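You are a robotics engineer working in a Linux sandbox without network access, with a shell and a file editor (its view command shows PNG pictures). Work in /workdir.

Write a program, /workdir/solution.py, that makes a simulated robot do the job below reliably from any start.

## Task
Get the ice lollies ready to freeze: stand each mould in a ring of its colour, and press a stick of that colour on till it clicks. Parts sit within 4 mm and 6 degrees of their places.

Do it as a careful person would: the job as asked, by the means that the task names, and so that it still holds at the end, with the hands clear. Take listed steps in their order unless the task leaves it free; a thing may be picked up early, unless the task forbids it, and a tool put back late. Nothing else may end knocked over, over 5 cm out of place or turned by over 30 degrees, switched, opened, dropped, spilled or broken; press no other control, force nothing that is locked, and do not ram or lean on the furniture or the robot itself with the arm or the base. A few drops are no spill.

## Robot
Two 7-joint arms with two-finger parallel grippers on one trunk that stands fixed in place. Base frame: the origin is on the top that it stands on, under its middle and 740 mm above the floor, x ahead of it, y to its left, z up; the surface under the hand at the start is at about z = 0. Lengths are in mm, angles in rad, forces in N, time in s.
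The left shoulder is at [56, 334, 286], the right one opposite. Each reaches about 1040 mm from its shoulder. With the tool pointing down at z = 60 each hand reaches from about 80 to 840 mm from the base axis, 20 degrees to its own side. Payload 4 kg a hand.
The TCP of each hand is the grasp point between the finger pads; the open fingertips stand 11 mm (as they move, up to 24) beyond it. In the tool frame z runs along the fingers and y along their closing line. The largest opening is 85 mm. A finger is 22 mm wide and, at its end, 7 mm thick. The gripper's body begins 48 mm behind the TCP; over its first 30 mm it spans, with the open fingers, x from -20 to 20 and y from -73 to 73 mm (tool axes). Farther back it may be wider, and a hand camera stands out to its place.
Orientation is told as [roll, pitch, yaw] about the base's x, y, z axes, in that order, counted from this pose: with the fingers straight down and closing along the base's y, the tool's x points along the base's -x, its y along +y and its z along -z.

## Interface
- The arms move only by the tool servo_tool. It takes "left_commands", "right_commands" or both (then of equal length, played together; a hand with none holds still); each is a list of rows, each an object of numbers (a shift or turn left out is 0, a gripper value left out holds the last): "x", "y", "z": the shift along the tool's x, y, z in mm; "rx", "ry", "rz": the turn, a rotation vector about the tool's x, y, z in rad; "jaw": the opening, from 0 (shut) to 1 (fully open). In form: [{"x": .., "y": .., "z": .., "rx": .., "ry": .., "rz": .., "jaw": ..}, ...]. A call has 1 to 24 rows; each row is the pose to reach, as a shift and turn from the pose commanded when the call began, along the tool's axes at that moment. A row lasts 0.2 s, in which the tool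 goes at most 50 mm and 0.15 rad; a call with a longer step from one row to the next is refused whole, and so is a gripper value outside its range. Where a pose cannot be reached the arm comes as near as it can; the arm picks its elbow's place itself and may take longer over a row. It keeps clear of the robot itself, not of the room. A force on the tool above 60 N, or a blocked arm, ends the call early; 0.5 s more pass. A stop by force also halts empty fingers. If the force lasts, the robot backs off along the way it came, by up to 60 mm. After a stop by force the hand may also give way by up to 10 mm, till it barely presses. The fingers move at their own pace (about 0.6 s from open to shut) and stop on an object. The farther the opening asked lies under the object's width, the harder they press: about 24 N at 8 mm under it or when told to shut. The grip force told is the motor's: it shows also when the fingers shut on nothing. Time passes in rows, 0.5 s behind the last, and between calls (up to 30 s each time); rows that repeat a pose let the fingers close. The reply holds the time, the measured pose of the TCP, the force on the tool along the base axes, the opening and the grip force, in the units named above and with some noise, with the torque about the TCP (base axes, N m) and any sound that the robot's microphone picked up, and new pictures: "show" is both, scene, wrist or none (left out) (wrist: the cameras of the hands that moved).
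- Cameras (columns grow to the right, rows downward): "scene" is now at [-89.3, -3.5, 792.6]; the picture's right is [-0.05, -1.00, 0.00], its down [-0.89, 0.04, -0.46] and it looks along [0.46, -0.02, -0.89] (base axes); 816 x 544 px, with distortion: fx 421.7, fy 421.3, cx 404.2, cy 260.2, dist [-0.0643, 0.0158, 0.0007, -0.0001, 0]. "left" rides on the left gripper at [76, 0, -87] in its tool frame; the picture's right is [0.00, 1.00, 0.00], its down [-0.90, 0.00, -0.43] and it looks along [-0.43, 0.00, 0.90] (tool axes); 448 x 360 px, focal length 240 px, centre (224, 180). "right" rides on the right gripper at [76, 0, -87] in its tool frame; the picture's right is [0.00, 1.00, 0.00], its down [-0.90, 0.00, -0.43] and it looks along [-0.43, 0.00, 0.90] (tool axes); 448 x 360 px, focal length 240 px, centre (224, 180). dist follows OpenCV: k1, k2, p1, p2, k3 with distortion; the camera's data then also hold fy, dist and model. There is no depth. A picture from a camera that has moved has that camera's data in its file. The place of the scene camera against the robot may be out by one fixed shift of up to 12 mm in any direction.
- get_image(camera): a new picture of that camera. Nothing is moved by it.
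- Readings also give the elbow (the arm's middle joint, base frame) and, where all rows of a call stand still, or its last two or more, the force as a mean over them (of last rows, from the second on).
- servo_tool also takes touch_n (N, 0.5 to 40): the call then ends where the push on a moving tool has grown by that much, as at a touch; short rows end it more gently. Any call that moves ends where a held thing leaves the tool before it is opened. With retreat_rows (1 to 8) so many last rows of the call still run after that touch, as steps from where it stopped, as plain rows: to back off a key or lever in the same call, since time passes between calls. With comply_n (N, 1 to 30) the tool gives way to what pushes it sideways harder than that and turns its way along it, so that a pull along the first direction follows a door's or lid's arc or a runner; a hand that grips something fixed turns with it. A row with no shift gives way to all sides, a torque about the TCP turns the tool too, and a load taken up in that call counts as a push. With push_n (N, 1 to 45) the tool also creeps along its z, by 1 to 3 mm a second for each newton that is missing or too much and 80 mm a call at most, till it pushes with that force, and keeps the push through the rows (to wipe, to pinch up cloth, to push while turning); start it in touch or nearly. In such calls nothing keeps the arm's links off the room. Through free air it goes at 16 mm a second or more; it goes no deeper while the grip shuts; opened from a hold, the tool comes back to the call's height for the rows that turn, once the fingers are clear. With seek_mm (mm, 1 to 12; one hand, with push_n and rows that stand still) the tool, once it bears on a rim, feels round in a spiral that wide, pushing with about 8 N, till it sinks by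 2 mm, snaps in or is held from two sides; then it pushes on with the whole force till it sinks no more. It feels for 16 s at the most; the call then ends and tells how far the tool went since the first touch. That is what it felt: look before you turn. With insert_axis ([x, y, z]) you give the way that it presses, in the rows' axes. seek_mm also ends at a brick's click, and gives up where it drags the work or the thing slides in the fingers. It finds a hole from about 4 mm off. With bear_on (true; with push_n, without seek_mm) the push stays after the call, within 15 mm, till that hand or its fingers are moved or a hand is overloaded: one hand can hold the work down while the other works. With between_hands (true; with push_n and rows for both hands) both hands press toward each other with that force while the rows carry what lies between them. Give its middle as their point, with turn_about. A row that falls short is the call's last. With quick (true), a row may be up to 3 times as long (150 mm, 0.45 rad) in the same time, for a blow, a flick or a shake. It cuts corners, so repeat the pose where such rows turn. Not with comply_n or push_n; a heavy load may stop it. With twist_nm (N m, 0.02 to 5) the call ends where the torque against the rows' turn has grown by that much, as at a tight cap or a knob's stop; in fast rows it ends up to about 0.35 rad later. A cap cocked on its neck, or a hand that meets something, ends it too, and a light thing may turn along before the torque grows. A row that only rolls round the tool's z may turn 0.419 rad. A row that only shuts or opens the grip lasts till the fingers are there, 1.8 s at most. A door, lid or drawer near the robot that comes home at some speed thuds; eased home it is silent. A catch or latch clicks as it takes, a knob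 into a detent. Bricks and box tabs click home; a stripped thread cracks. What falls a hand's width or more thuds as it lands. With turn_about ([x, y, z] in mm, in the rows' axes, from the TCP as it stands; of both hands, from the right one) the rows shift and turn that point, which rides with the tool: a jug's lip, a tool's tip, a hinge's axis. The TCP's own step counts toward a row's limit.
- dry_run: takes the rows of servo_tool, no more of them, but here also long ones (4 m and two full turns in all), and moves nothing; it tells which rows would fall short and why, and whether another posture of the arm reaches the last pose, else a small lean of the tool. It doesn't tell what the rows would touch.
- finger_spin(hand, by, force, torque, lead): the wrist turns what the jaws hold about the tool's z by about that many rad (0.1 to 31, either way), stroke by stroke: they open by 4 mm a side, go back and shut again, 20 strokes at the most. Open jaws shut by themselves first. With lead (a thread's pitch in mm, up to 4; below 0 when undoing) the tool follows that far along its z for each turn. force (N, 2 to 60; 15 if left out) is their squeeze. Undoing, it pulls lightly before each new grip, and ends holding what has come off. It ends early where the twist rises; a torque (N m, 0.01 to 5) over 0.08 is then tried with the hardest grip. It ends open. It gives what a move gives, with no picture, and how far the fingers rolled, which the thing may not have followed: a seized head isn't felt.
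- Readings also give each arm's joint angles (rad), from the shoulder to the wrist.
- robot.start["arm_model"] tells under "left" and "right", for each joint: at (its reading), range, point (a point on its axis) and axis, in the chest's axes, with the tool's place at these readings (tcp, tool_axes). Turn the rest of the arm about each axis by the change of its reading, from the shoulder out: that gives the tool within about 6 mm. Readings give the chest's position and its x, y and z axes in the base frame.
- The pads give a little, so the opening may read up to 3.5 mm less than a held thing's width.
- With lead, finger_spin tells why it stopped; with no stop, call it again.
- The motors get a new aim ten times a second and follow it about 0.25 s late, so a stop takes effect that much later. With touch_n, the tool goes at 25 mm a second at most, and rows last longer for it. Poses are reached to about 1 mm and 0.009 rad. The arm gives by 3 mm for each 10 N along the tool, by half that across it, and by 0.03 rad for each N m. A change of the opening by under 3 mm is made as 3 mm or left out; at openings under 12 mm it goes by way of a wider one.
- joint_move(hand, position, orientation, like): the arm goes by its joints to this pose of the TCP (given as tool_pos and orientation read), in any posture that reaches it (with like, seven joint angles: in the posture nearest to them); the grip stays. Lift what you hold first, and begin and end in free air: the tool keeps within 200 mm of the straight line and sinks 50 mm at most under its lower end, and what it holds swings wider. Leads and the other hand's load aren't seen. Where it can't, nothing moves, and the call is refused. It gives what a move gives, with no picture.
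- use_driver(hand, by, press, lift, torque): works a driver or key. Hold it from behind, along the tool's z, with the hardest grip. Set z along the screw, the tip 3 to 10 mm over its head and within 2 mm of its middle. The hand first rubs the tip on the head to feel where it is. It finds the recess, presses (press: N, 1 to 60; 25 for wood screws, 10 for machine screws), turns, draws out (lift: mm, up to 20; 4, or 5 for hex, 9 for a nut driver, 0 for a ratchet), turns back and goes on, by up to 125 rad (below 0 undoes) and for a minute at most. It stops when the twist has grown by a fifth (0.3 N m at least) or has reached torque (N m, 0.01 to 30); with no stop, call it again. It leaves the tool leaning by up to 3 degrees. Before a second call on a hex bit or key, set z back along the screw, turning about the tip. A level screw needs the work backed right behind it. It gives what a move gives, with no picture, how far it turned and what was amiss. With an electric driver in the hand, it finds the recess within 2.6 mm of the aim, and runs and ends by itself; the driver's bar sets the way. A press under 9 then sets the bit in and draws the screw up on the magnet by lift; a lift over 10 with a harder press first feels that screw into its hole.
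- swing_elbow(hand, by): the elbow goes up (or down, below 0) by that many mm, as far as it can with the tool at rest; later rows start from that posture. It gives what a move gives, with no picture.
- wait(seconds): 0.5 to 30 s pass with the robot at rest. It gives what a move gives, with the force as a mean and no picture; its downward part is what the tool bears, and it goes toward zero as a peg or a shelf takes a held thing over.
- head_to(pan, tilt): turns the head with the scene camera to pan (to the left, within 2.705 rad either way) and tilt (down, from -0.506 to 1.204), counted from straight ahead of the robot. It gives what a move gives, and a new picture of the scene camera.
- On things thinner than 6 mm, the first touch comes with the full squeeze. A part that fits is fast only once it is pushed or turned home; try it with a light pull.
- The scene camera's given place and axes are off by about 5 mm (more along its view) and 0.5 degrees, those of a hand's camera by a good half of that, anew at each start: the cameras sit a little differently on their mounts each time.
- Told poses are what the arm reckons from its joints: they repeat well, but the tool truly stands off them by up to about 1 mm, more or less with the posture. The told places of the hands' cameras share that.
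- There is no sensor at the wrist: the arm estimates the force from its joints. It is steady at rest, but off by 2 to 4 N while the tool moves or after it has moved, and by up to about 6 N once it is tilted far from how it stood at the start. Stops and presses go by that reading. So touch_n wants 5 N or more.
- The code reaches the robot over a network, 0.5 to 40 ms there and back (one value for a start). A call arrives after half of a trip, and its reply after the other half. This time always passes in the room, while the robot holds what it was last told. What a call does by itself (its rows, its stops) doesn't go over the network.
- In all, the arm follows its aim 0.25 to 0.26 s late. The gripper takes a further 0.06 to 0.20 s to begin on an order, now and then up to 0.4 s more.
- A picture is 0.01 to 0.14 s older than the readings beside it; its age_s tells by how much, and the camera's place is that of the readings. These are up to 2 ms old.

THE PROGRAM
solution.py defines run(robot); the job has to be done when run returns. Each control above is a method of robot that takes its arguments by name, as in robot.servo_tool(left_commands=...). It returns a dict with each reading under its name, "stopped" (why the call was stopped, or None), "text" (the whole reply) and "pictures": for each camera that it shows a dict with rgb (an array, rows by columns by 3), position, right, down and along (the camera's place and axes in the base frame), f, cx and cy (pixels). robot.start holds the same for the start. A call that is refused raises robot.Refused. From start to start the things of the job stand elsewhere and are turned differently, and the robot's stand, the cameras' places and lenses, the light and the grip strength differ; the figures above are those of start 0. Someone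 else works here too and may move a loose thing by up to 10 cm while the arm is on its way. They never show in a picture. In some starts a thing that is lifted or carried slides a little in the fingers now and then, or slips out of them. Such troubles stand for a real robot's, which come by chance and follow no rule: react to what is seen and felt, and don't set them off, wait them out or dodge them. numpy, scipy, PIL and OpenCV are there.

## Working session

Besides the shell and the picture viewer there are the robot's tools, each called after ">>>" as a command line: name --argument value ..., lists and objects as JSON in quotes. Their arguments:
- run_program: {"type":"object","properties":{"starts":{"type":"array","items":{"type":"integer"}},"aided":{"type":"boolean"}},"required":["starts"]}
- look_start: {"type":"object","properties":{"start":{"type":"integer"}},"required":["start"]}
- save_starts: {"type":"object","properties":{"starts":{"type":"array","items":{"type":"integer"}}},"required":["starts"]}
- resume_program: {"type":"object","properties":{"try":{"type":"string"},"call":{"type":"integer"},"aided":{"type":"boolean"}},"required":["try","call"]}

Start 0 reads:
t: 0.0
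left_tool_pos: [447.7, 309.4, 345.4]
left_orientation: [0.0, -0.002, 0.005]
left_ft_force: [0.0, 0.0, 0.0]
left_torque: [0.0, 0.0, 0.0]
left_finger_gap: 85.2
left_grasp_force: 0.0
left_joint angles: [-0.84, 0.564, -1.501, 1.503, 0.562, 1.59, 2.501]
left_elbow: [198.1, 501.0, 645.1]
right_tool_pos: [372.6, -55.8, 338.0]
right_orientation: [0.001, 0.0, -0.002]
right_ft_force: [0.0, 0.0, 0.0]
right_torque: [0.0, 0.0, 0.0]
right_finger_gap: 85.2
right_grasp_force: 0.1
right_joint angles: [0.585, 0.258, -0.175, 1.463, 0.042, 1.424, 2.381]
right_elbow: [152.2, -275.9, 693.0]
chest position: [-0.0, 0.0, 285.9]
chest axes: [[1.0, 0.0004, 0.0], [-0.0004, 1.0, 0.0], [0.0, 0.0, 1.0]]
head pan, tilt: [-0.049, 1.093]
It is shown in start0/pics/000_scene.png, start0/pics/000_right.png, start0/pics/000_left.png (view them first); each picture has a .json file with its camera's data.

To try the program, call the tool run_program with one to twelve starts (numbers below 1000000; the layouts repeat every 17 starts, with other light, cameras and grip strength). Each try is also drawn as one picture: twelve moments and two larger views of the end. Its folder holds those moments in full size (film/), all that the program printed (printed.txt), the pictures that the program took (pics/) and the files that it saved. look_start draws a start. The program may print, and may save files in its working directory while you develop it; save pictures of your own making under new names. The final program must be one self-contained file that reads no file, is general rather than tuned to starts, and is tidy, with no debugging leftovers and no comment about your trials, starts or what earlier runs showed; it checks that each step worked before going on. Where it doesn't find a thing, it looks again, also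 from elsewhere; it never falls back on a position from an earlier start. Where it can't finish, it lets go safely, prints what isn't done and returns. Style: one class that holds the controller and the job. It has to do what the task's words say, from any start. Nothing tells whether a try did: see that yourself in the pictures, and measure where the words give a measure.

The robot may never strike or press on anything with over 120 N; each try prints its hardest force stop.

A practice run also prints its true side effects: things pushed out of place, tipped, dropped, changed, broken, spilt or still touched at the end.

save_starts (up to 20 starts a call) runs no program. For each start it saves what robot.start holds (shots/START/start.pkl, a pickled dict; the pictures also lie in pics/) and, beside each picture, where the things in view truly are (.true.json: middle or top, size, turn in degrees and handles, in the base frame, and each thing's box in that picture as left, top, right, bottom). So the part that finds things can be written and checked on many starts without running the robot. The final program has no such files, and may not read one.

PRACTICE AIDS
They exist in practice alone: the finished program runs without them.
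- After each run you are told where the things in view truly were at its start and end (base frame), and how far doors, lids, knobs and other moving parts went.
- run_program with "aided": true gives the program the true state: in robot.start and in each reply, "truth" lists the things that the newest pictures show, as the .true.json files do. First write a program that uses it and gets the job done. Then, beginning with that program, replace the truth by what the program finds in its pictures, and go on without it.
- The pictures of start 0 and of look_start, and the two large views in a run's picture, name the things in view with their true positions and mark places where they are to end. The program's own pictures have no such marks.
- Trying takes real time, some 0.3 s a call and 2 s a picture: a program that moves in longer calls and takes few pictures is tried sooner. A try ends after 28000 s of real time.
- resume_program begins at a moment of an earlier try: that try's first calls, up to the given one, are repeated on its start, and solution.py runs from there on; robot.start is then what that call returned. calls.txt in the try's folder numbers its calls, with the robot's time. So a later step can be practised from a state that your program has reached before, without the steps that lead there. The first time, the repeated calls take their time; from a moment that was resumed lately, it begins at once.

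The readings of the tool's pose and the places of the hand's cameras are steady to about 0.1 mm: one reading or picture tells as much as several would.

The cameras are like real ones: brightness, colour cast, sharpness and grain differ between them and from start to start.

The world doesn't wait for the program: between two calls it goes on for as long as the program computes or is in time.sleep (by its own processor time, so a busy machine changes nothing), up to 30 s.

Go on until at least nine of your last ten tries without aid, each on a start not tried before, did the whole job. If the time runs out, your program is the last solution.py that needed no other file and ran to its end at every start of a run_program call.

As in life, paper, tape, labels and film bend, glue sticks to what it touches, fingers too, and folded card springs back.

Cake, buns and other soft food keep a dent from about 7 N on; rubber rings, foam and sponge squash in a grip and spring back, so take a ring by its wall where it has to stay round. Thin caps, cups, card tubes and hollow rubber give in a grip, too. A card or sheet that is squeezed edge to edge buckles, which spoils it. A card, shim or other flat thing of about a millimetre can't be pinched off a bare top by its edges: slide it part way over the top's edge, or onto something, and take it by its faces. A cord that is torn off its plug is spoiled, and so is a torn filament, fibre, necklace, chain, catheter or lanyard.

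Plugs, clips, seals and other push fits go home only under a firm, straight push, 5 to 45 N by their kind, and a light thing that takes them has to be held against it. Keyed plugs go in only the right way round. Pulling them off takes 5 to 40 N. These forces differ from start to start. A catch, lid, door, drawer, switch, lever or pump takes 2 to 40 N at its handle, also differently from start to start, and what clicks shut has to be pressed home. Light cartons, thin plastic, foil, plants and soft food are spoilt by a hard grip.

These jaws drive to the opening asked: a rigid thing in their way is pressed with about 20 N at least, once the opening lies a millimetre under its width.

```bash
cd /workdir; ls -laR . | head -50; cat start0/pics/*.json; nproc; free -g; python3 -c "import cv2, numpy, scipy; print(cv2.__version__, numpy.__version__, scipy.__version__)"
```

```text
.:
total 16
drwxr-xr-x  4 agent agent 4096 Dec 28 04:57 .
drwxr-xr-x 22 root  root  4096 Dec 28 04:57 ..
drwxr-xr-x  2 agent agent 4096 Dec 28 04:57 pics
drwxr-xr-x  3 agent agent 4096 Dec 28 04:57 start0

./pics:
total 8
drwxr-xr-x 2 agent agent 4096 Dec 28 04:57 .
drwxr-xr-x 4 agent agent 4096 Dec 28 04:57 ..

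./start0:
total 12
drwxr-xr-x 3 agent agent 4096 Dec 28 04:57 .
drwxr-xr-x 4 agent agent 4096 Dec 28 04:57 ..
drwxr-xr-x 2 agent agent 4096 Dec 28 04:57 pics

./start0/pics:
total 1100
drwxr-xr-x 2 agent agent   4096 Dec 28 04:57 .
drwxr-xr-x 3 agent agent   4096 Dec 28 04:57 ..
-rw-r--r-- 1 agent agent    193 Jan  1  1970 000_left.json
-rw-r--r-- 1 agent agent 261716 Jan  1  1970 000_left.png
-rw-r--r-- 1 agent agent    192 Jan  1  1970 000_right.json
-rw-r--r-- 1 agent agent 247281 Jan  1  1970 000_right.png
-rw-r--r-- 1 agent agent    274 Jan  1  1970 000_scene.json
-rw-r--r-- 1 agent agent 590302 Jan  1  1970 000_scene.png
{"position": [370.8, 308.3, 431.8], "right": [-0.0048, 1.0, -0.0009], "down": [0.9026, 0.0047, 0.4303], "along": [0.4303, 0.0012, -0.9027], "f": 239.7, "cx": 224.0, "cy": 180.0, "age_s": 0.104}{"position": [297.2, -55.7, 424.6], "right": [0.0009, 1.0, 0.0021], "down": [0.9035, -0.0017, 0.4285], "along": [0.4285, 0.0015, -0.9035], "f": 239.7, "cx": 224.0, "cy": 180.0, "age_s": 0.106}{"position": [-89.3, -3.5, 792.6], "right": [-0.0491, -0.9988, 0.0], "down": [-0.8867, 0.0436, -0.4602], "along": [0.4597, -0.0226, -0.8878], "f": 421.7, "cx": 404.2, "cy": 260.2, "fy": 421.3, "dist": [-0.0643, 0.0158, 0.0007, -0.0001, 0], "model": "radial", "age_s": 0.101}2
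               total        used        free      shared  buff/cache   available
Mem:               3           0           3           0           0           3
Swap:              0           0           0
4.12.0 2.3.5 1.16.1
```

View /workdir/start0/pics/000_scene.png

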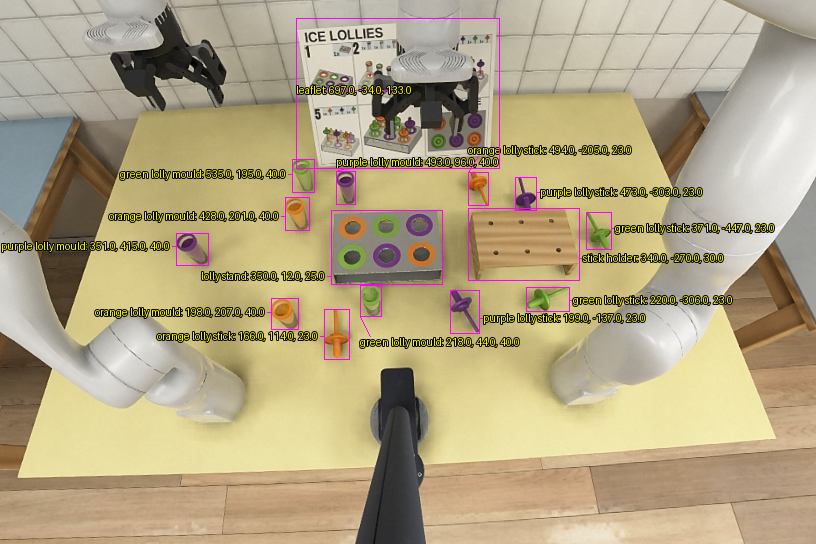

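View /workdir/start0/pics/000_right.png

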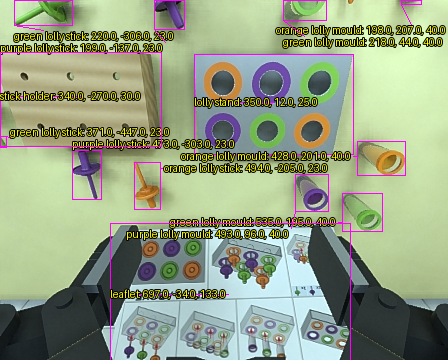

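View /workdir/start0/pics/000_left.png

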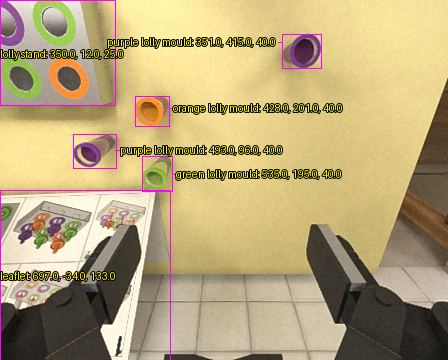

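>>> save_starts --starts '[0,1,2,3,4,5,6,7,8,9,10,11,12,13,14,15,16]'

```text
shots/0: start.pkl, pics/000_scene.true.json, pics/000_right.true.json, pics/000_left.true.json
shots/1: start.pkl, pics/000_scene.true.json, pics/000_right.true.json, pics/000_left.true.json
shots/2: start.pkl, pics/000_scene.true.json, pics/000_right.true.json, pics/000_left.true.json
shots/3: start.pkl, pics/000_scene.true.json, pics/000_right.true.json, pics/000_left.true.json
shots/4: start.pkl, pics/000_scene.true.json, pics/000_right.true.json, pics/000_left.true.json
shots/5: start.pkl, pics/000_scene.true.json, pics/000_right.true.json, pics/000_left.true.json
shots/6: start.pkl, pics/000_scene.true.json, pics/000_right.true.json, pics/000_left.true.json
shots/7: start.pkl, pics/000_scene.true.json, pics/000_right.true.json, pics/000_left.true.json
shots/8: start.pkl, pics/000_scene.true.json, pics/000_right.true.json, pics/000_left.true.json
shots/9: start.pkl, pics/000_scene.true.json, pics/000_right.true.json, pics/000_left.true.json
shots/10: start.pkl, pics/000_scene.true.json, pics/000_right.true.json, pics/000_left.true.json
shots/11: start.pkl, pics/000_scene.true.json, pics/000_right.true.json, pics/000_left.true.json
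shots/12: start.pkl, pics/000_scene.true.json, pics/000_right.true.json, pics/000_left.true.json
shots/13: start.pkl, pics/000_scene.true.json, pics/000_right.true.json, pics/000_left.true.json
shots/14: start.pkl, pics/000_scene.true.json, pics/000_right.true.json, pics/000_left.true.json
shots/15: start.pkl, pics/000_scene.true.json, pics/000_right.true.json, pics/000_left.true.json
shots/16: start.pkl, pics/000_scene.true.json, pics/000_right.true.json, pics/000_left.true.json
```

```bash
cd /workdir; ls shots/0 shots/0/pics; cat shots/0/pics/000_scene.true.json; echo; python3 -c "
import pickle, numpy as np
s=pickle.load(open('shots/0/start.pkl','rb'))
for k,v in s.items():
    if k=='pictures':
        for c,p in v.items(): print(c,{a:(b.shape if a=='rgb' else b) for a,b in p.items()})
    else: print(k,':',v)
"
```

```text
shots/0:
pics
start.pkl

shots/0/pics:
000_left.json
000_left.png
000_left.true.json
000_right.json
000_right.png
000_right.true.json
000_scene.json
000_scene.png
000_scene.true.json
{"time_s": 0.0, "things": [{"name": "lolly stand", "centre": [350.0, 12.0, 25.0], "size": [220.0, 144.0, 50.0], "yaw": -90.0, "tilt": 0, "foot_top_z": [0.0, 50.0], "box": [331, 210, 442, 284]}, {"name": "green lolly mould", "centre": [535.0, 195.0, 40.0], "size": [39.0, 39.0, 80.0], "yaw": 37.0, "tilt": 0, "foot_top_z": [0.0, 80.0], "box": [292, 159, 314, 192]}, {"name": "purple lolly mould", "centre": [351.0, 415.0, 40.0], "size": [39.0, 39.0, 80.0], "yaw": 127.0, "tilt": 0, "foot_top_z": [0.0, 80.0], "box": [176, 233, 208, 265]}, {"name": "orange lolly mould", "centre": [428.0, 201.0, 40.0], "size": [39.0, 39.0, 80.0], "yaw": -106.0, "tilt": 0, "foot_top_z": [0.0, 80.0], "box": [285, 197, 309, 230]}, {"name": "orange lolly mould", "centre": [198.0, 207.0, 40.0],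 "size": [39.0, 39.0, 80.0], "yaw": -14.0, "tilt": 0, "foot_top_z": [0.0, 80.0], "box": [271, 298, 298, 329]}, {"name": "green lolly mould", "centre": [218.0, 44.0, 40.0], "size": [39.0, 39.0, 80.0], "yaw": -37.0, "tilt": 0, "foot_top_z": [0.0, 80.0], "box": [360, 285, 381, 316]}, {"name": "purple lolly mould", "centre": [493.0, 96.0, 40.0], "size": [39.0, 39.0, 80.0], "yaw": 120.0, "tilt": 0, "foot_top_z": [0.0, 80.0], "box": [336, 171, 355, 204]}, {"name": "green lolly stick", "centre": [220.0, -306.0, 23.0], "size": [46.0, 46.0, 97.0], "yaw": -69.0, "tilt": 90, "foot_top_z": [0.0, 46.0], "box": [526, 287, 569, 311]}, {"name": "purple lolly stick", "centre": [473.0, -303.0, 23.0], "size": [46.0, 46.0, 97.0], "yaw": 2.0, "tilt": 90, "foot_top_z": [0.0, 46.0], "box": [515, 177, 536, 210]}, {"name": "orange lolly stick", "centre": [166.0, 114.0, 23.0], "size": [46.0, 46.0, 97.0], "yaw": 4.0, "tilt": 90, "foot_top_z": [0.0, 46.0], "box": [324, 309, 349, 359]}, {"name": "orange lolly stick", "centre": [494.0, -205.0, 23.0], "size": [46.0, 46.0, 97.0], "yaw": -167.0, "tilt": 90, "foot_top_z": [0.0, 46.0], "box": [468, 172, 488, 205]}, {"name": "green lolly stick", "centre": [371.0, -447.0, 23.0], "size": [46.0, 46.0, 97.0], "yaw": 13.0, "tilt": 90, "foot_top_z": [0.0, 46.0], "box": [586, 212, 611, 249]}, {"name": "purple lolly stick", "centre": [199.0, -137.0, 23.0], "size": [46.0, 46.0, 97.0], "yaw": -156.0, "tilt": 90, "foot_top_z": [0.0, 46.0], "box": [450, 290, 479, 333]}, {"name": "stick holder", "centre": [340.0, -270.0, 30.0], "size": [200.0, 130.0, 60.0], "yaw": -90.0, "tilt": 0, "foot_top_z": [0.0, 60.0], "box": [468, 208, 579, 280]}, {"name": "leaflet", "centre": [697.0, -34.0, 133.0], "size": [420.0, 193.0, 265.0], "yaw": -88.0, "tilt": 0, "foot_top_z": [0.0, 265.0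], "box": [296, 18, 499, 168]}]}
stopped : None
text : t: 0.0
left_tool_pos: [447.7, 309.4, 345.4]
left_orientation: [0.0, -0.002, 0.005]
left_ft_force: [0.0, 0.0, 0.0]
left_torque: [0.0, 0.0, 0.0]
left_finger_gap: 85.2
left_grasp_force: 0.0
left_joint angles: [-0.84, 0.564, -1.501, 1.503, 0.562, 1.59, 2.501]
left_elbow: [198.1, 501.0, 645.1]
right_tool_pos: [372.6, -55.8, 338.0]
right_orientation: [0.001, 0.0, -0.002]
right_ft_force: [0.0, 0.0, 0.0]
right_torque: [0.0, 0.0, 0.0]
right_finger_gap: 85.2
right_grasp_force: 0.1
right_joint angles: [0.585, 0.258, -0.175, 1.463, 0.042, 1.424, 2.381]
right_elbow: [152.2, -275.9, 693.0]
chest position: [-0.0, 0.0, 285.9]
chest axes: [[1.0, 0.0004, 0.0], [-0.0004, 1.0, 0.0], [0.0, 0.0, 1.0]]
head pan, tilt: [-0.049, 1.093]
t : 0.0
left_tool_pos : [447.7, 309.4, 345.4]
left_orientation : [0.0, -0.002, 0.005]
left_ft_force : [0.0, 0.0, 0.0]
left_torque : [0.0, 0.0, 0.0]
left_finger_gap : 85.2
left_grasp_force : 0.0
left_joint angles : [-0.84, 0.564, -1.501, 1.503, 0.562, 1.59, 2.501]
left_elbow : [198.1, 501.0, 645.1]
right_tool_pos : [372.6, -55.8, 338.0]
right_orientation : [0.001, 0.0, -0.002]
right_ft_force : [0.0, 0.0, 0.0]
right_torque : [0.0, 0.0, 0.0]
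right_finger_gap : 85.2
right_grasp_force : 0.1
right_joint angles : [0.585, 0.258, -0.175, 1.463, 0.042, 1.424, 2.381]
right_elbow : [152.2, -275.9, 693.0]
chest position : [-0.0, 0.0, 285.9]
chest axes : [[1.0, 0.0004, 0.0], [-0.0004, 1.0, 0.0], [0.0, 0.0, 1.0]]
head pan, tilt : [-0.049, 1.093]
scene {'position': array([-89.3,  -3.5, 792.6]), 'right': array([-0.0491, -0.9988,  0.    ]), 'down': array([-0.8867,  0.0436, -0.4602]), 'along': array([ 0.4597, -0.0226, -0.8878]), 'f': 421.7, 'cx': 404.2, 'cy': 260.2, 'fy': 421.3, 'dist': array([-0.0643,  0.0158,  0.0007, -0.0001,  0.    ]), 'model': 'radial', 'age_s': 0.101, 'rgb': (544, 816, 3)}
right {'position': array([297.2, -55.7, 424.6]), 'right': array([9.0e-04, 1.0e+00, 2.1e-03]), 'down': array([ 0.9035, -0.0017,  0.4285]), 'along': array([ 0.4285,  0.0015, -0.9035]), 'f': 239.7, 'cx': 224.0, 'cy': 180.0, 'age_s': 0.106, 'rgb': (360, 448, 3)}
left {'position': array([370.8, 308.3, 431.8]), 'right': array([-4.8e-03,  1.0e+00, -9.0e-04]), 'down': array([0.9026, 0.0047, 0.4303]), 'along': array([ 0.4303,  0.0012, -0.9027]), 'f': 239.7, 'cx': 224.0, 'cy': 180.0, 'age_s': 0.104, 'rgb': (360, 448, 3)}
arm_model : {'left': {'at': [-0.83933, 0.56374, -1.50186, 1.50255, 0.56252, 1.59017, 2.50071], 'range': [[-3.05433, 3.05433], [-2.19911, 2.19911], [-3.05433, 3.05433], [0.03491, 2.53073], [-3.05433, 3.05433], [-2.04204, 2.04204], [-3.05433, 3.05433]], 'point': [[60.0, 330.0, -128.3], [56.0, 333.6, 0.0], [126.3, 421.5, 177.9], [198.2, 500.9, 359.1], [362.5, 372.7, 366.8], [447.5, 309.6, 369.1], [447.6, 309.3, 201.6]], 'axis': [[0.0, 0.0, -1.0], [-0.7442, 0.668, 0.0], [0.3569, 0.3977, 0.8453], [0.512, 0.6736, -0.5331], [0.8038, -0.5945, 0.0209], [0.5946, 0.804, 0.0002], [0.0013, -0.0008, -1.0]], 'slides': [False, False, False,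 False, False, False, False], 'tcp': [447.8, 309.2, 59.6], 'tool_axes': [[-1.0, -0.0041, -0.0013], [-0.0041, 1.0, -0.0008], [0.0013, -0.0008, -1.0]]}, 'right': {'at': [0.58469, 0.25813, -0.17453, 1.46276, 0.04276, 1.42367, 2.38028], 'range': [[-3.05433, 3.05433], [-2.19911, 2.19911], [-3.05433, 3.05433], [0.03491, 2.53073], [-3.05433, 3.05433], [-2.04204, 2.04204], [-3.05433, 3.05433]], 'point': [[60.0, -330.0, -128.3], [63.0, -334.5, 0.0], [111.3, -310.2, 203.4], [151.7, -275.9, 407.1], [296.8, -129.2, 377.1], [372.6, -56.8, 361.6], [372.4, -56.3, 194.2]], 'axis': [[0.0, 0.0, 1.0], [-0.5519, 0.8339, 0.0], [-0.2128, -0.1409, -0.9669], [-0.6836, 0.7286, 0.0443], [-0.717, -0.6816, 0.1457], [-0.6888, 0.725, 0.0021], [0.0007, -0.0022, 1.0]], 'slides': [False, False, False, False, False, False, False], 'tcp': [372.3, -56.0, 52.1], 'tool_axes': [[-1.0, 0.0016, 0.0007], [0.0016, 1.0, 0.0022], [-0.0007, 0.0022, -1.0]]}}
```

```bash
cd /workdir; python3 -c "
import pickle, numpy as np, cv2
ims=[]
for i in range(17):
    s=pickle.load(open(f'shots/{i}/start.pkl','rb'))
    im=s['pictures']['scene']['rgb'][:,:,::-1].copy()
    cv2.putText(im,str(i),(10,30),0,1,(0,0,255),2)
    ims.append(im)
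ims.append(ims[0]*0)
ims.append(ims[0]*0)
ims.append(ims[0]*0)
for k in range(5):
    g=np.vstack([np.hstack(ims[4*k:4*k+2]),np.hstack(ims[4*k+2:4*k+4])])
    cv2.imwrite(f'/tmp/g{k}.png',g)
"
```

```text
(no output)
```

View /tmp/g0.png

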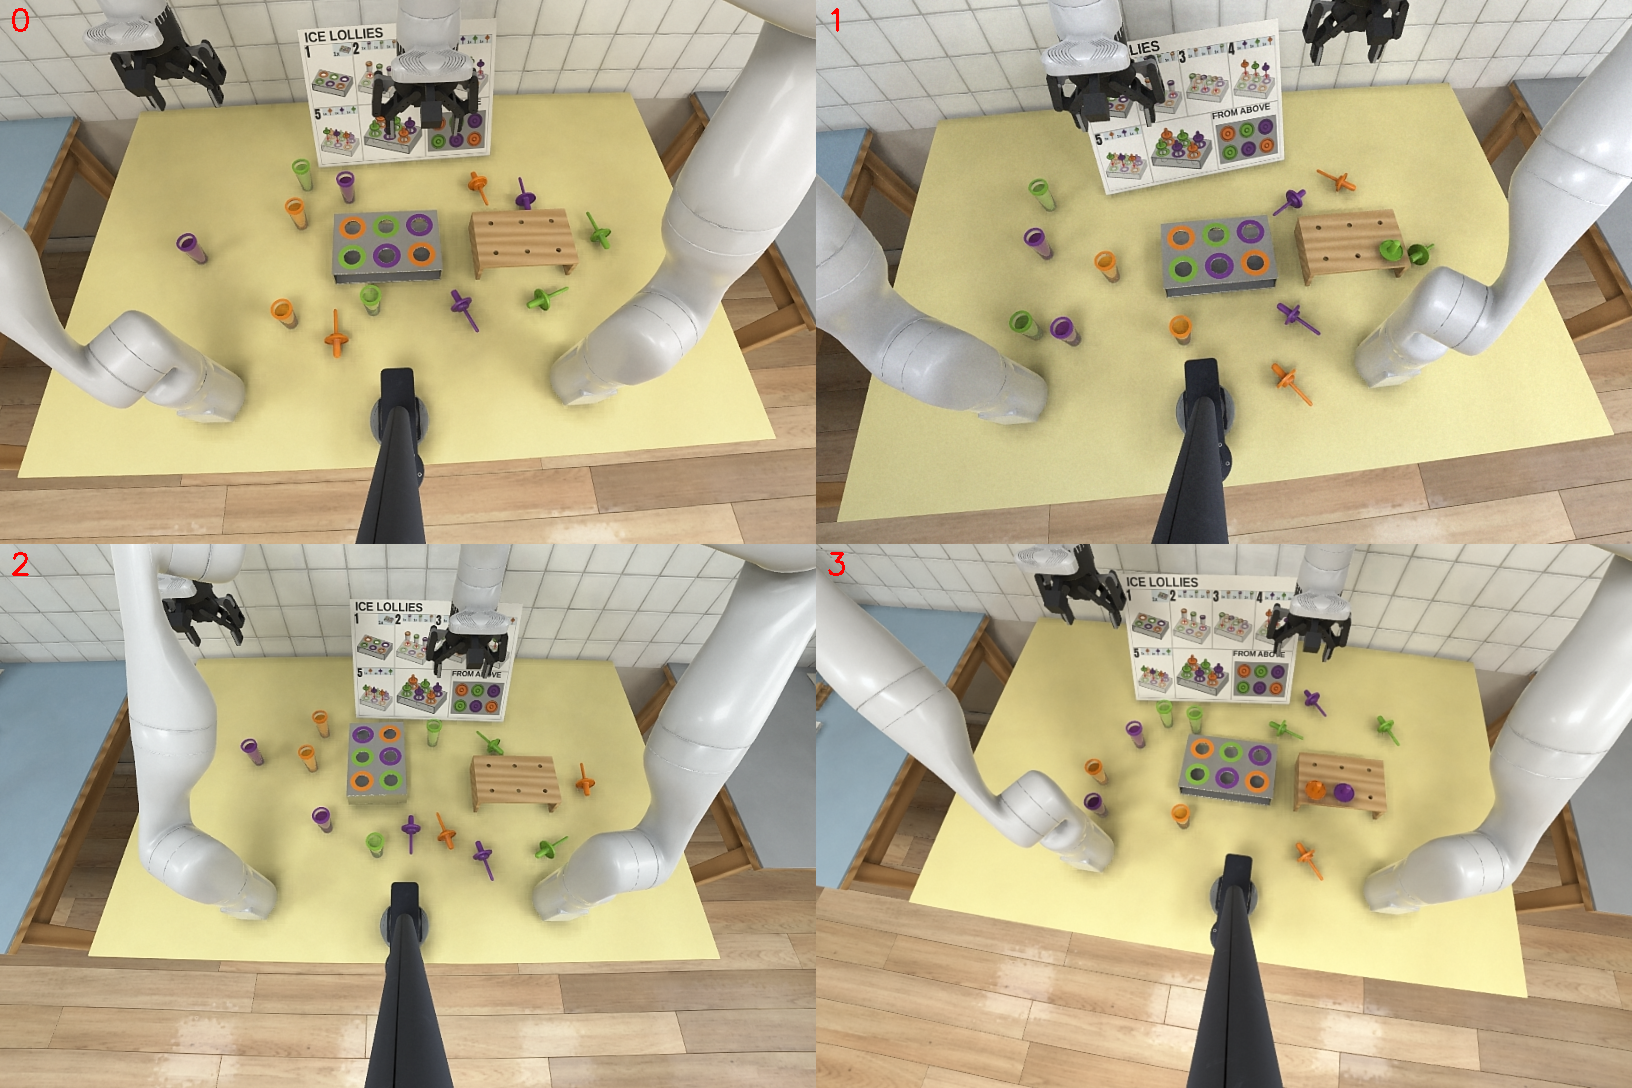

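View /tmp/g1.png

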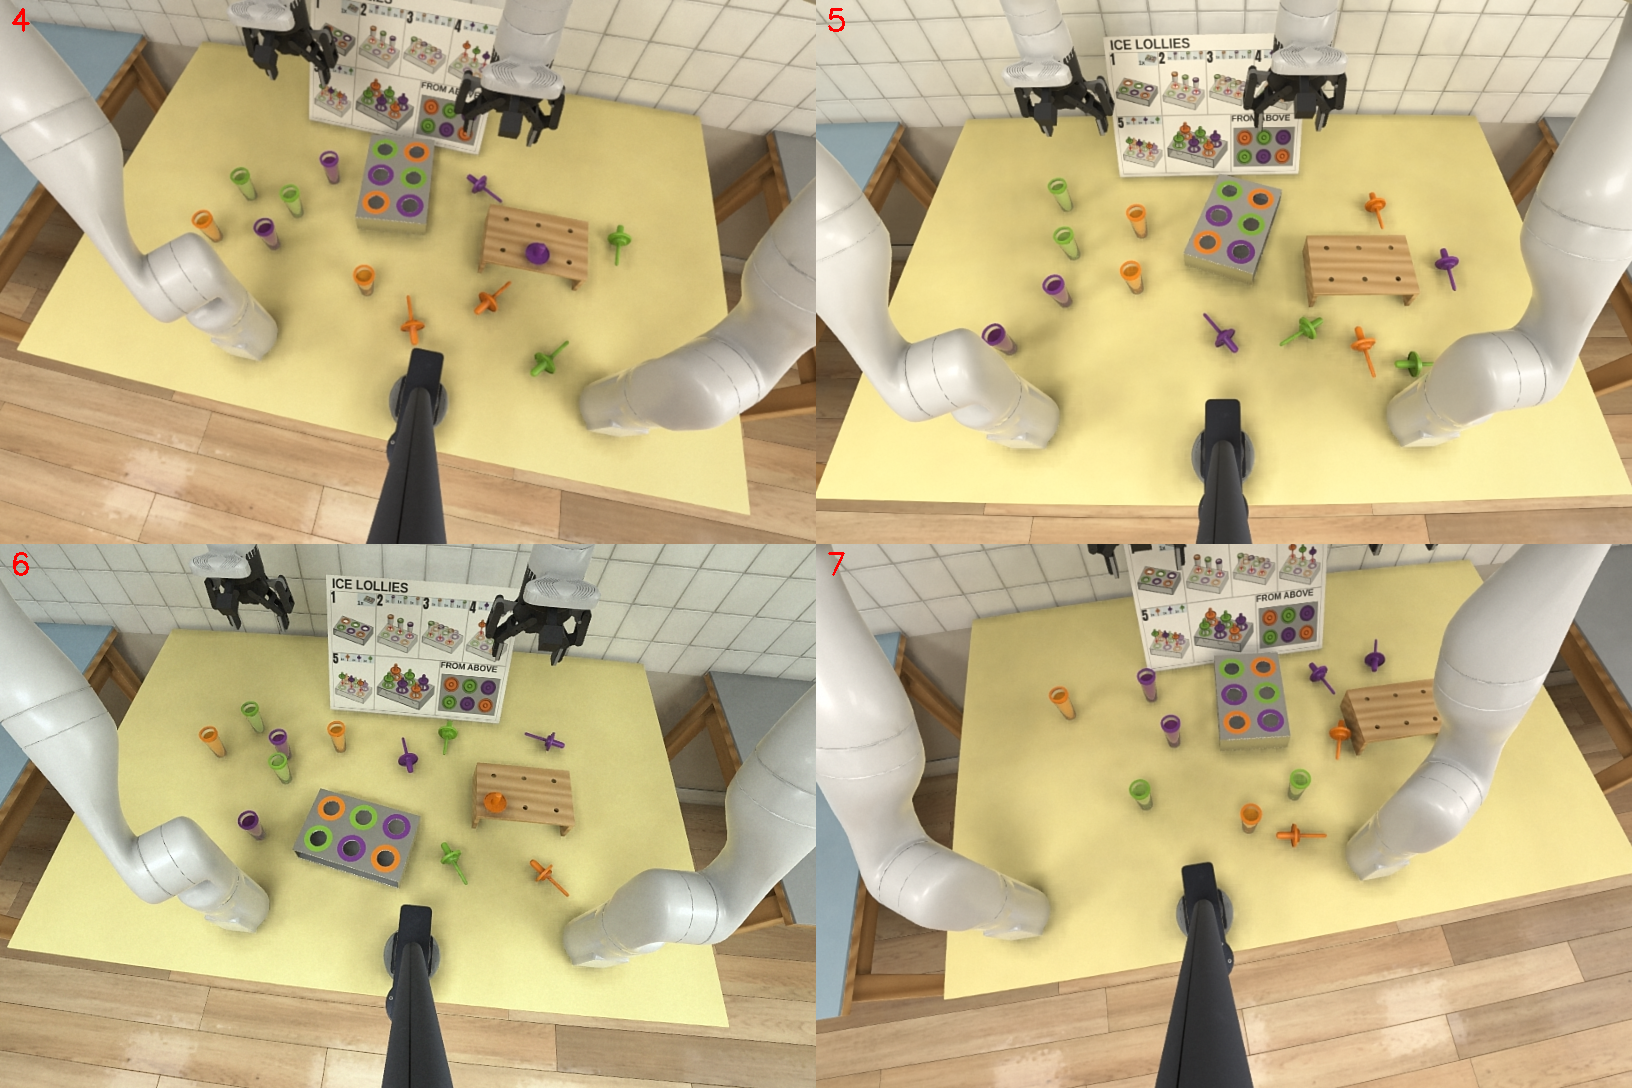

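View /tmp/g2.png

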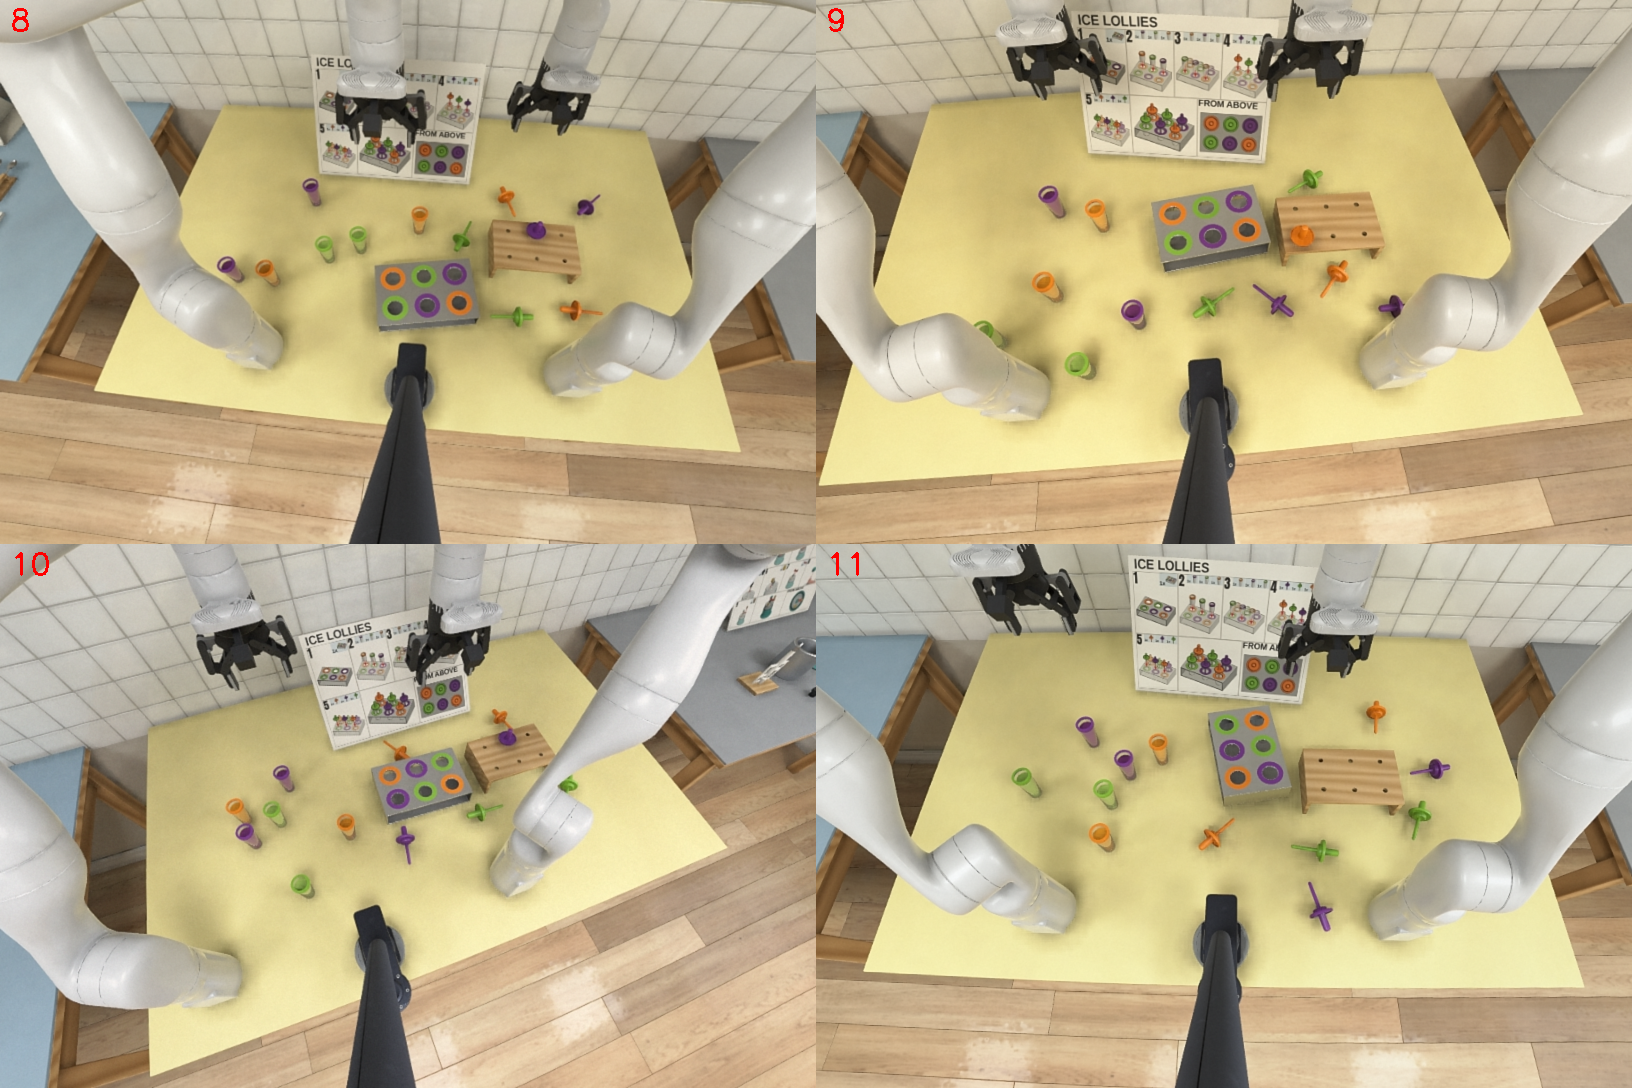

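View /tmp/g3.png

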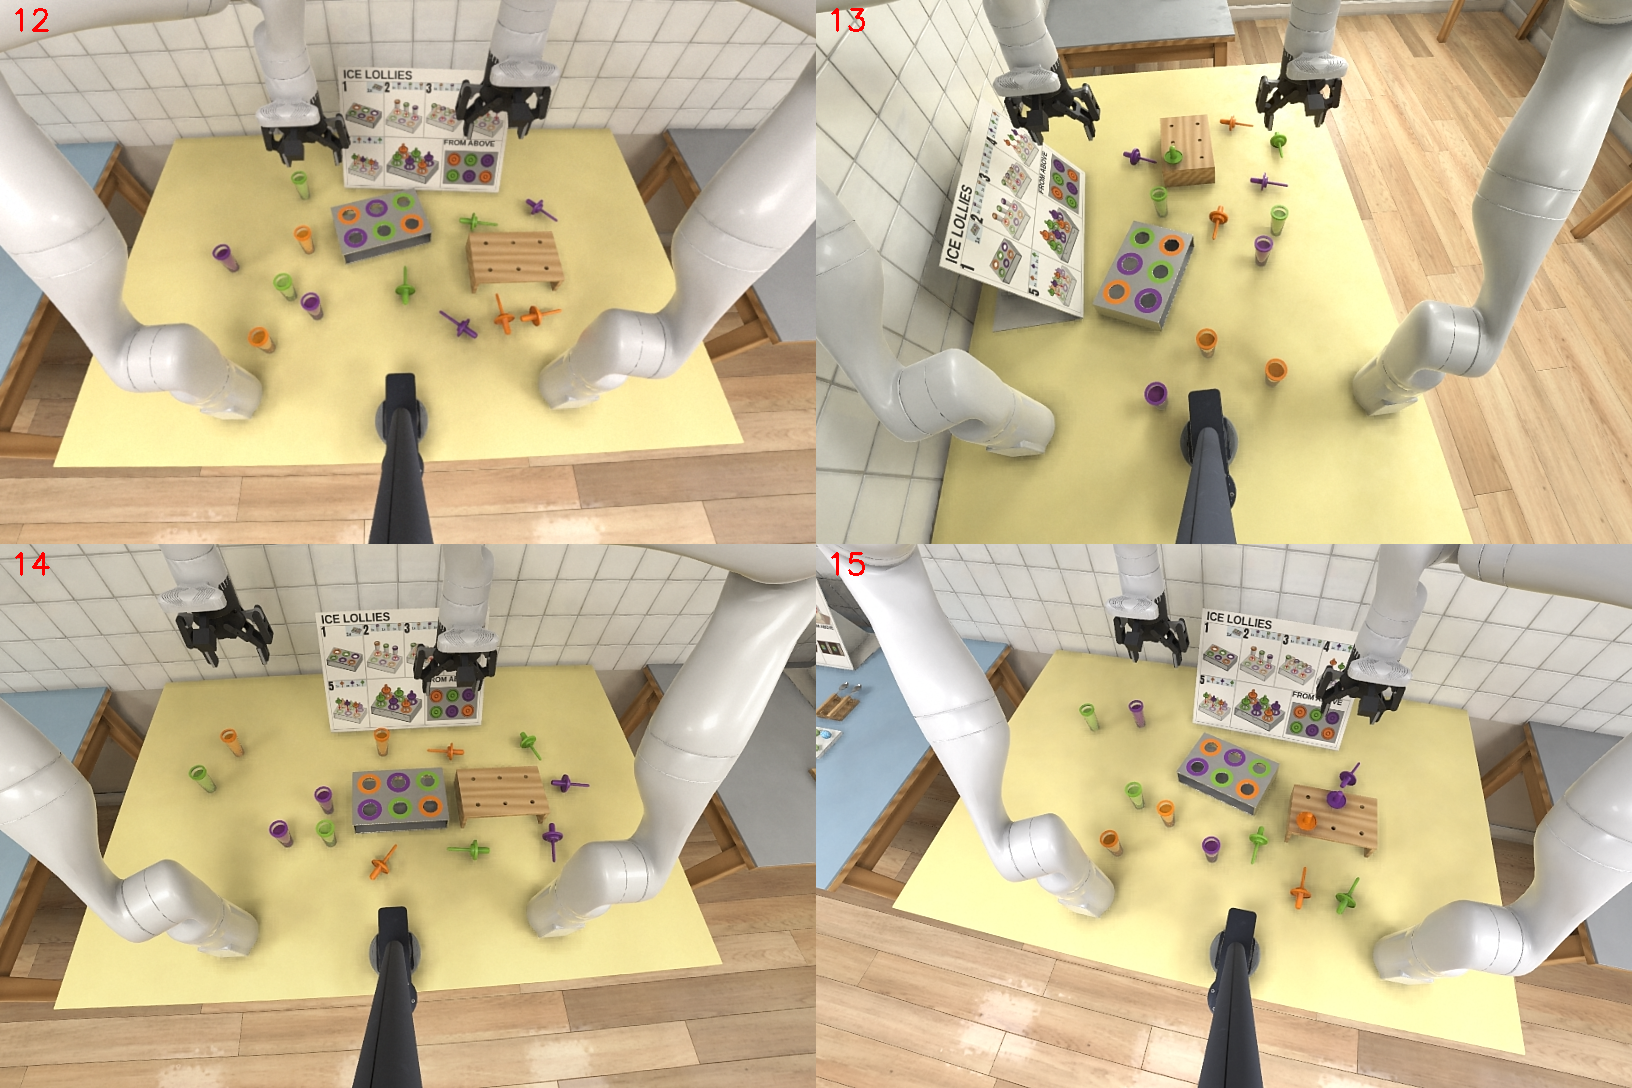

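```bash
cd /workdir; python3 -c "
import json,pickle
for i in range(17):
    T={}
    for c in ['scene','left','right']:
        for t in json.load(open(f'shots/{i}/pics/000_{c}.true.json'))['things']:
            T[(t['name'],tuple(t['centre']))]=t
    s=pickle.load(open(f'shots/{i}/start.pkl','rb'))
    print(i, 'cam',s['pictures']['scene']['position'], s['head pan, tilt'], s['left_tool_pos'], s['right_tool_pos'])
    print('   ',' | '.join('%s %s y%d t%d'%(t['name'].replace(' lolly ','')[:7],' '.join('%d'%v for v in t['centre']),t['yaw'],t['tilt']) for t in T.values()))
"
```

```text
0 cam [-89.3  -3.5 792.6] [-0.049, 1.093] [447.7, 309.4, 345.4] [372.6, -55.8, 338.0]
    lolly s 350 12 25 y-90 t0 | greenmo 535 195 40 y37 t0 | purplem 351 415 40 y127 t0 | orangem 428 201 40 y-106 t0 | orangem 198 207 40 y-14 t0 | greenmo 218 44 40 y-37 t0 | purplem 493 96 40 y120 t0 | greenst 220 -306 23 y-69 t90 | purples 473 -303 23 y2 t90 | oranges 166 114 23 y4 t90 | oranges 494 -205 23 y-167 t90 | greenst 371 -447 23 y13 t90 | purples 199 -137 23 y-156 t90 | stick h 340 -270 30 y-90 t0 | leaflet 697 -34 133 y-88 t0
1 cam [-90.4  -7.3 791.9] [-0.103, 1.103] [366.0, 87.4, 348.6] [470.6, -271.6, 348.2]
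    lolly s 300 -50 25 y-90 t0 | greenmo 472 309 40 y136 t0 | purplem 350 305 40 y32 t0 | orangem 141 30 40 y4 t0 | orangem 284 165 40 y123 t0 | greenmo 177 313 40 y-134 t0 | purplem 159 239 40 y159 t0 | greenst 255 -384 56 y-90 t0 | purples 151 -190 23 y-134 t90 | oranges 31 -156 23 y-144 t90 | oranges 466 -333 23 y52 t90 | greenst 270 -475 18 y-93 t71 | purples 414 -217 23 y126 t90 | stick h 290 -320 30 y-90 t0 | leaflet 614 -10 133 y-82 t0
2 cam [-9.010e+01  3.000e-01  7.919e+02] [0.005, 1.103] [539.3, 402.4, 295.8] [446.1, -110.9, 291.4]
    lolly s 406 72 25 y2 t0 | greenmo 169 64 40 y-140 t0 | purplem 230 187 40 y0 t0 | orangem 401 243 40 y63 t0 | orangem 513 223 40 y-44 t0 | greenmo 484 -74 40 y-64 t0 | purplem 421 391 40 y-67 t0 | greenst 178 -342 23 y-60 t90 | purples 207 -14 23 y180 t90 | oranges 217 -93 23 y18 t90 | oranges 361 -460 23 y-3 t90 | greenst 473 -226 23 y41 t90 | purples 144 -181 23 y-164 t90 | leaflet 661 -72 133 y-92 t0 | stick h 340 -270 30 y-90 t0
3 cam [-98.9   8.5 785.5] [0.138, 1.199] [429.8, 332.2, 318.6] [454.5, -70.6, 265.1]
    lolly s 300 50 25 y-90 t0 | greenmo 417 151 40 y91 t0 | purplem 154 334 40 y-30 t0 | orangem 238 357 40 y-178 t0 | orangem 154 137 40 y-119 t0 | greenmo 424 229 40 y-44 t0 | purplem 353 288 40 y25 t0 | greenst 433 -81 23 y-112 t90 | purples 531 -152 23 y-143 t90 | oranges 253 -151 56 y-88 t0 | oranges 101 -157 23 y-142 t90 | greenst 473 -346 23 y-149 t90 | purples 256 -215 56 y-88 t0 | leaflet 607 134 133 y-84 t0 | stick h 291 -214 30 y-88 t0
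4 cam [-93.   13.3 790.5] [0.195, 1.122] [450.5, 303.9, 274.9] [373.0, -45.0, 296.2]
    lolly s 439 132 25 y-175 t0 | greenmo 356 446 40 y-32 t0 | purplem 435 276 40 y-43 t0 | orangem 192 140 40 y-37 t0 | orangem 243 481 40 y-172 t0 | greenmo 335 330 40 y-48 t0 | purplem 250 354 40 y-62 t0 | greenst 386 -347 23 y174 t90 | purples 467 -57 23 y-123 t90 | oranges 220 -104 23 y-37 t90 | oranges 144 41 23 y19 t90 | greenst 124 -220 23 y-40 t90 | purples 305 -170 56 y-90 t0 | stick h 340 -170 30 y-90 t0 | leaflet 681 171 133 y-93 t0
5 cam [-8.490e+01 -1.000e-01  7.966e+02] [-0.002, 1.038] [484.1, 246.7, 273.9] [447.3, -107.1, 314.2]
    lolly s 451 -28 25 y161 t0 | greenmo 525 348 40 y-107 t0 | purplem 190 399 40 y91 t0 | orangem 451 173 40 y58 t0 | orangem 317 170 40 y-123 t0 | greenmo 397 311 40 y162 t0 | purplem 288 311 40 y-42 t0 | greenst 214 -146 23 y121 t90 | purples 346 -460 23 y179 t90 | oranges 175 -260 23 y-171 t90 | oranges 495 -340 23 y-176 t90 | greenst 150 -358 23 y-91 t90 | purples 215 4 23 y39 t90 | stick h 340 -270 30 y-90 t0 | leaflet 711 30 133 y-89 t0
6 cam [-89.1   6.3 792.9] [0.089, 1.087] [530.2, 342.4, 280.0] [438.2, -139.5, 332.2]
    lolly s 220 128 25 y-102 t0 | greenmo 488 417 40 y88 t0 | purplem 212 342 40 y103 t0 | orangem 450 208 40 y-32 t0 | orangem 409 490 40 y70 t0 | greenmo 353 317 40 y150 t0 | purplem 416 332 40 y88 t0 | greenst 185 -69 23 y-148 t90 | purples 434 50 23 y16 t90 | oranges 305 -141 56 y-90 t0 | oranges 172 -258 23 y-133 t90 | greenst 492 -39 23 y174 t90 | purples 511 -269 23 y74 t90 | stick h 340 -205 30 y-90 t0 | leaflet 660 44 133 y-90 t0
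7 cam [-98.  -11.2 786.5] [-0.18, 1.183] [460.2, 2.3, 365.2] [454.6, -394.5, 357.8]
    lolly s 435 -167 25 y174 t0 | greenmo 209 -216 40 y35 t0 | purplem 371 10 40 y123 t0 | orangem 155 -110 40 y-4 t0 | orangem 482 232 40 y34 t0 | greenmo 238 84 40 y150 t0 | purplem 497 46 40 y-172 t0 | purples 517 -484 23 y-21 t90 | oranges 115 -205 23 y-100 t90 | oranges 308 -336 23 y159 t90 | purples 470 -342 23 y-161 t90 | stick h 340 -470 30 y-90 t0 | leaflet 666 -163 133 y-90 t0
8 cam [-89.5   5.7 792.5] [0.082, 1.094] [367.5, 79.4, 336.4] [495.9, -221.8, 270.8]
    lolly s 208 -19 25 y-80 t0 | greenmo 324 147 40 y148 t0 | purplem 457 288 40 y59 t0 | orangem 393 8 40 y44 t0 | orangem 218 341 40 y70 t0 | greenmo 292 221 40 y-29 t0 | purplem 220 432 40 y80 t0 | greenst 173 -215 23 y94 t90 | purples 375 -270 56 y-90 t0 | oranges 491 -221 23 y-162 t90 | oranges 199 -374 23 y-93 t90 | greenst 375 -104 23 y-22 t90 | purples 503 -437 23 y-45 t90 | stick h 340 -270 30 y-90 t0 | leaflet 651 89 133 y-90 t0
9 cam [-90.9  -6.6 791.5] [-0.094, 1.108] [507.4, 194.0, 280.6] [421.4, -183.3, 322.2]
    lolly s 366 -29 25 y-83 t0 | greenmo 89 215 40 y-126 t0 | purplem 177 121 40 y29 t0 | orangem 246 287 40 y-133 t0 | orangem 400 198 40 y-115 t0 | greenmo 158 388 40 y2 t0 | purplem 444 297 40 y148 t0 | greenst 467 -250 23 y119 t90 | purples 195 -138 23 y44 t90 | oranges 305 -206 56 y-90 t0 | oranges 228 -264 23 y138 t90 | greenst 201 -25 23 y-58 t90 | purples 161 -387 23 y-88 t90 | stick h 340 -270 30 y-90 t0 | leaflet 671 21 133 y-100 t0
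10 cam [-91.5 -24.4 794.3] [-0.342, 1.07] [456.7, 52.2, 364.9] [374.2, -266.8, 339.2]
    lolly s 343 -217 25 y88 t0 | greenmo 369 143 40 y-137 t0 | purplem 332 211 40 y70 t0 | orangem 407 225 40 y-96 t0 | orangem 278 -11 40 y-92 t0 | greenmo 173 115 40 y-76 t0 | purplem 463 104 40 y-147 t0 | greenst 205 -568 23 y139 t90 | purples 375 -470 56 y-90 t0 | oranges 469 -196 23 y29 t90 | oranges 466 -520 23 y-168 t90 | greenst 221 -341 23 y-92 t90 | purples 202 -128 23 y169 t90 | stick h 340 -470 30 y-90 t0 | leaflet 641 -244 133 y-89 t0
11 cam [-91.8   2.2 790.5] [0.033, 1.122] [452.9, 302.0, 335.8] [431.4, -160.3, 266.9]
    lolly s 410 -51 25 y-169 t0 | greenmo 289 243 40 y145 t0 | purplem 448 309 40 y174 t0 | orangem 192 237 40 y134 t0 | orangem 403 142 40 y8 t0 | greenmo 314 420 40 y162 t0 | purplem 361 211 40 y-20 t0 | greenst 186 -186 23 y82 t90 | purples 379 -462 23 y102 t90 | oranges 217 12 23 y-46 t90 | oranges 524 -361 23 y170 t90 | greenst 256 -411 23 y156 t90 | purples 73 -183 23 y17 t90 | stick h 340 -270 30 y-90 t0 | leaflet 688 11 133 y-95 t0
12 cam [-86.1  -1.7 795.3] [-0.023, 1.054] [433.1, 153.9, 281.5] [424.5, -176.8, 346.9]
    lolly s 458 39 25 y105 t0 | greenmo 577 245 40 y-137 t0 | purplem 233 183 40 y81 t0 | orangem 405 217 40 y6 t0 | orangem 159 281 40 y-114 t0 | greenmo 281 247 40 y-11 t0 | purplem 360 397 40 y-139 t0 | greenst 461 -206 23 y-101 t90 | purples 194 -127 23 y51 t90 | oranges 209 -313 23 y-80 t90 | oranges 215 -228 23 y7 t90 | greenst 292 -16 23 y-2 t90 | purples 494 -376 23 y-137 t90 | stick h 340 -270 30 y-90 t0 | leaflet 683 -76 133 y-94 t0
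13 cam [-84.8  -8.2 797.1] [-0.108, 1.031] [502.9, 208.7, 295.0] [499.9, -213.7, 286.9]
    lolly s 355 102 25 y157 t0 | greenmo 449 -203 40 y70 t0 | purplem 370 -153 40 y-108 t0 | orangem 101 -131 40 y18 t0 | orangem 173 -13 40 y-37 t0 | greenmo 534 64 40 y-121 t0 | purplem 83 84 40 y142 t0 | greenst 719 -261 23 y178 t90 | purples 711 116 23 y-117 t90 | oranges 477 -66 23 y163 t90 | oranges 817 -157 23 y-109 t90 | greenst 656 25 56 y0 t0 | purples 587 -209 23 y-108 t90 | leaflet 478 349 133 y3 t0 | stick h 720 -10 30 y0 t0
14 cam [-87.4  -4.9 794.3] [-0.068, 1.068] [478.9, 256.4, 349.0] [439.5, -134.3, 290.2]
    lolly s 347 -28 25 y90 t0 | greenmo 257 137 40 y-64 t0 | purplem 262 239 40 y-103 t0 | orangem 531 395 40 y-153 t0 | orangem 509 7 40 y-54 t0 | greenmo 423 450 40 y136 t0 | purplem 343 146 40 y-98 t0 | greenst 493 -387 23 y-162 t90 | purples 217 -374 23 y169 t90 | oranges 194 15 23 y-38 t90 | oranges 488 -156 23 y83 t90 | greenst 211 -176 23 y84 t90 | purples 370 -459 23 y-99 t90 | stick h 340 -270 30 y-90 t0 | leaflet 683 -60 133 y-90 t0
15 cam [-88.9  14.4 794.2] [0.199, 1.07] [508.8, 275.4, 286.5] [440.2, -133.4, 281.5]
    lolly s 426 97 25 y74 t0 | greenmo 301 300 40 y-78 t0 | purplem 557 380 40 y-91 t0 | orangem 170 313 40 y-69 t0 | orangem 268 213 40 y139 t0 | greenmo 518 508 40 y136 t0 | purplem 201 91 40 y-28 t0 | greenst 169 -221 23 y-25 t90 | purples 375 -170 56 y-90 t0 | oranges 305 -106 56 y-90 t0 | oranges 165 -118 23 y-4 t90 | greenst 245 -7 23 y175 t90 | purples 489 -216 23 y-27 t90 | stick h 340 -170 30 y-90 t0 | leaflet 680 21 133 y-92 t0
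16 cam [-92.7  -4.1 789.8] [-0.059, 1.133] [460.4, 412.9, 350.6] [455.3, -64.4, 288.2]
    lolly s 423 37 25 y-100 t0 | greenmo 425 414 40 y61 t0 | purplem 471 247 40 y-67 t0 | orangem 402 286 40 y-115 t0 | orangem 256 249 40 y-78 t0 | greenmo 400 212 40 y-117 t0 | purplem 243 324 40 y78 t0 | greenst 172 -278 23 y-98 t90 | purples 492 -325 23 y28 t90 | oranges 181 49 23 y-162 t90 | oranges 228 -428 23 y152 t90 | greenst 510 -193 23 y25 t90 | purples 250 -95 23 y-116 t90 | stick h 340 -270 30 y-90 t0 | leaflet 710 74 133 y-90 t0
```

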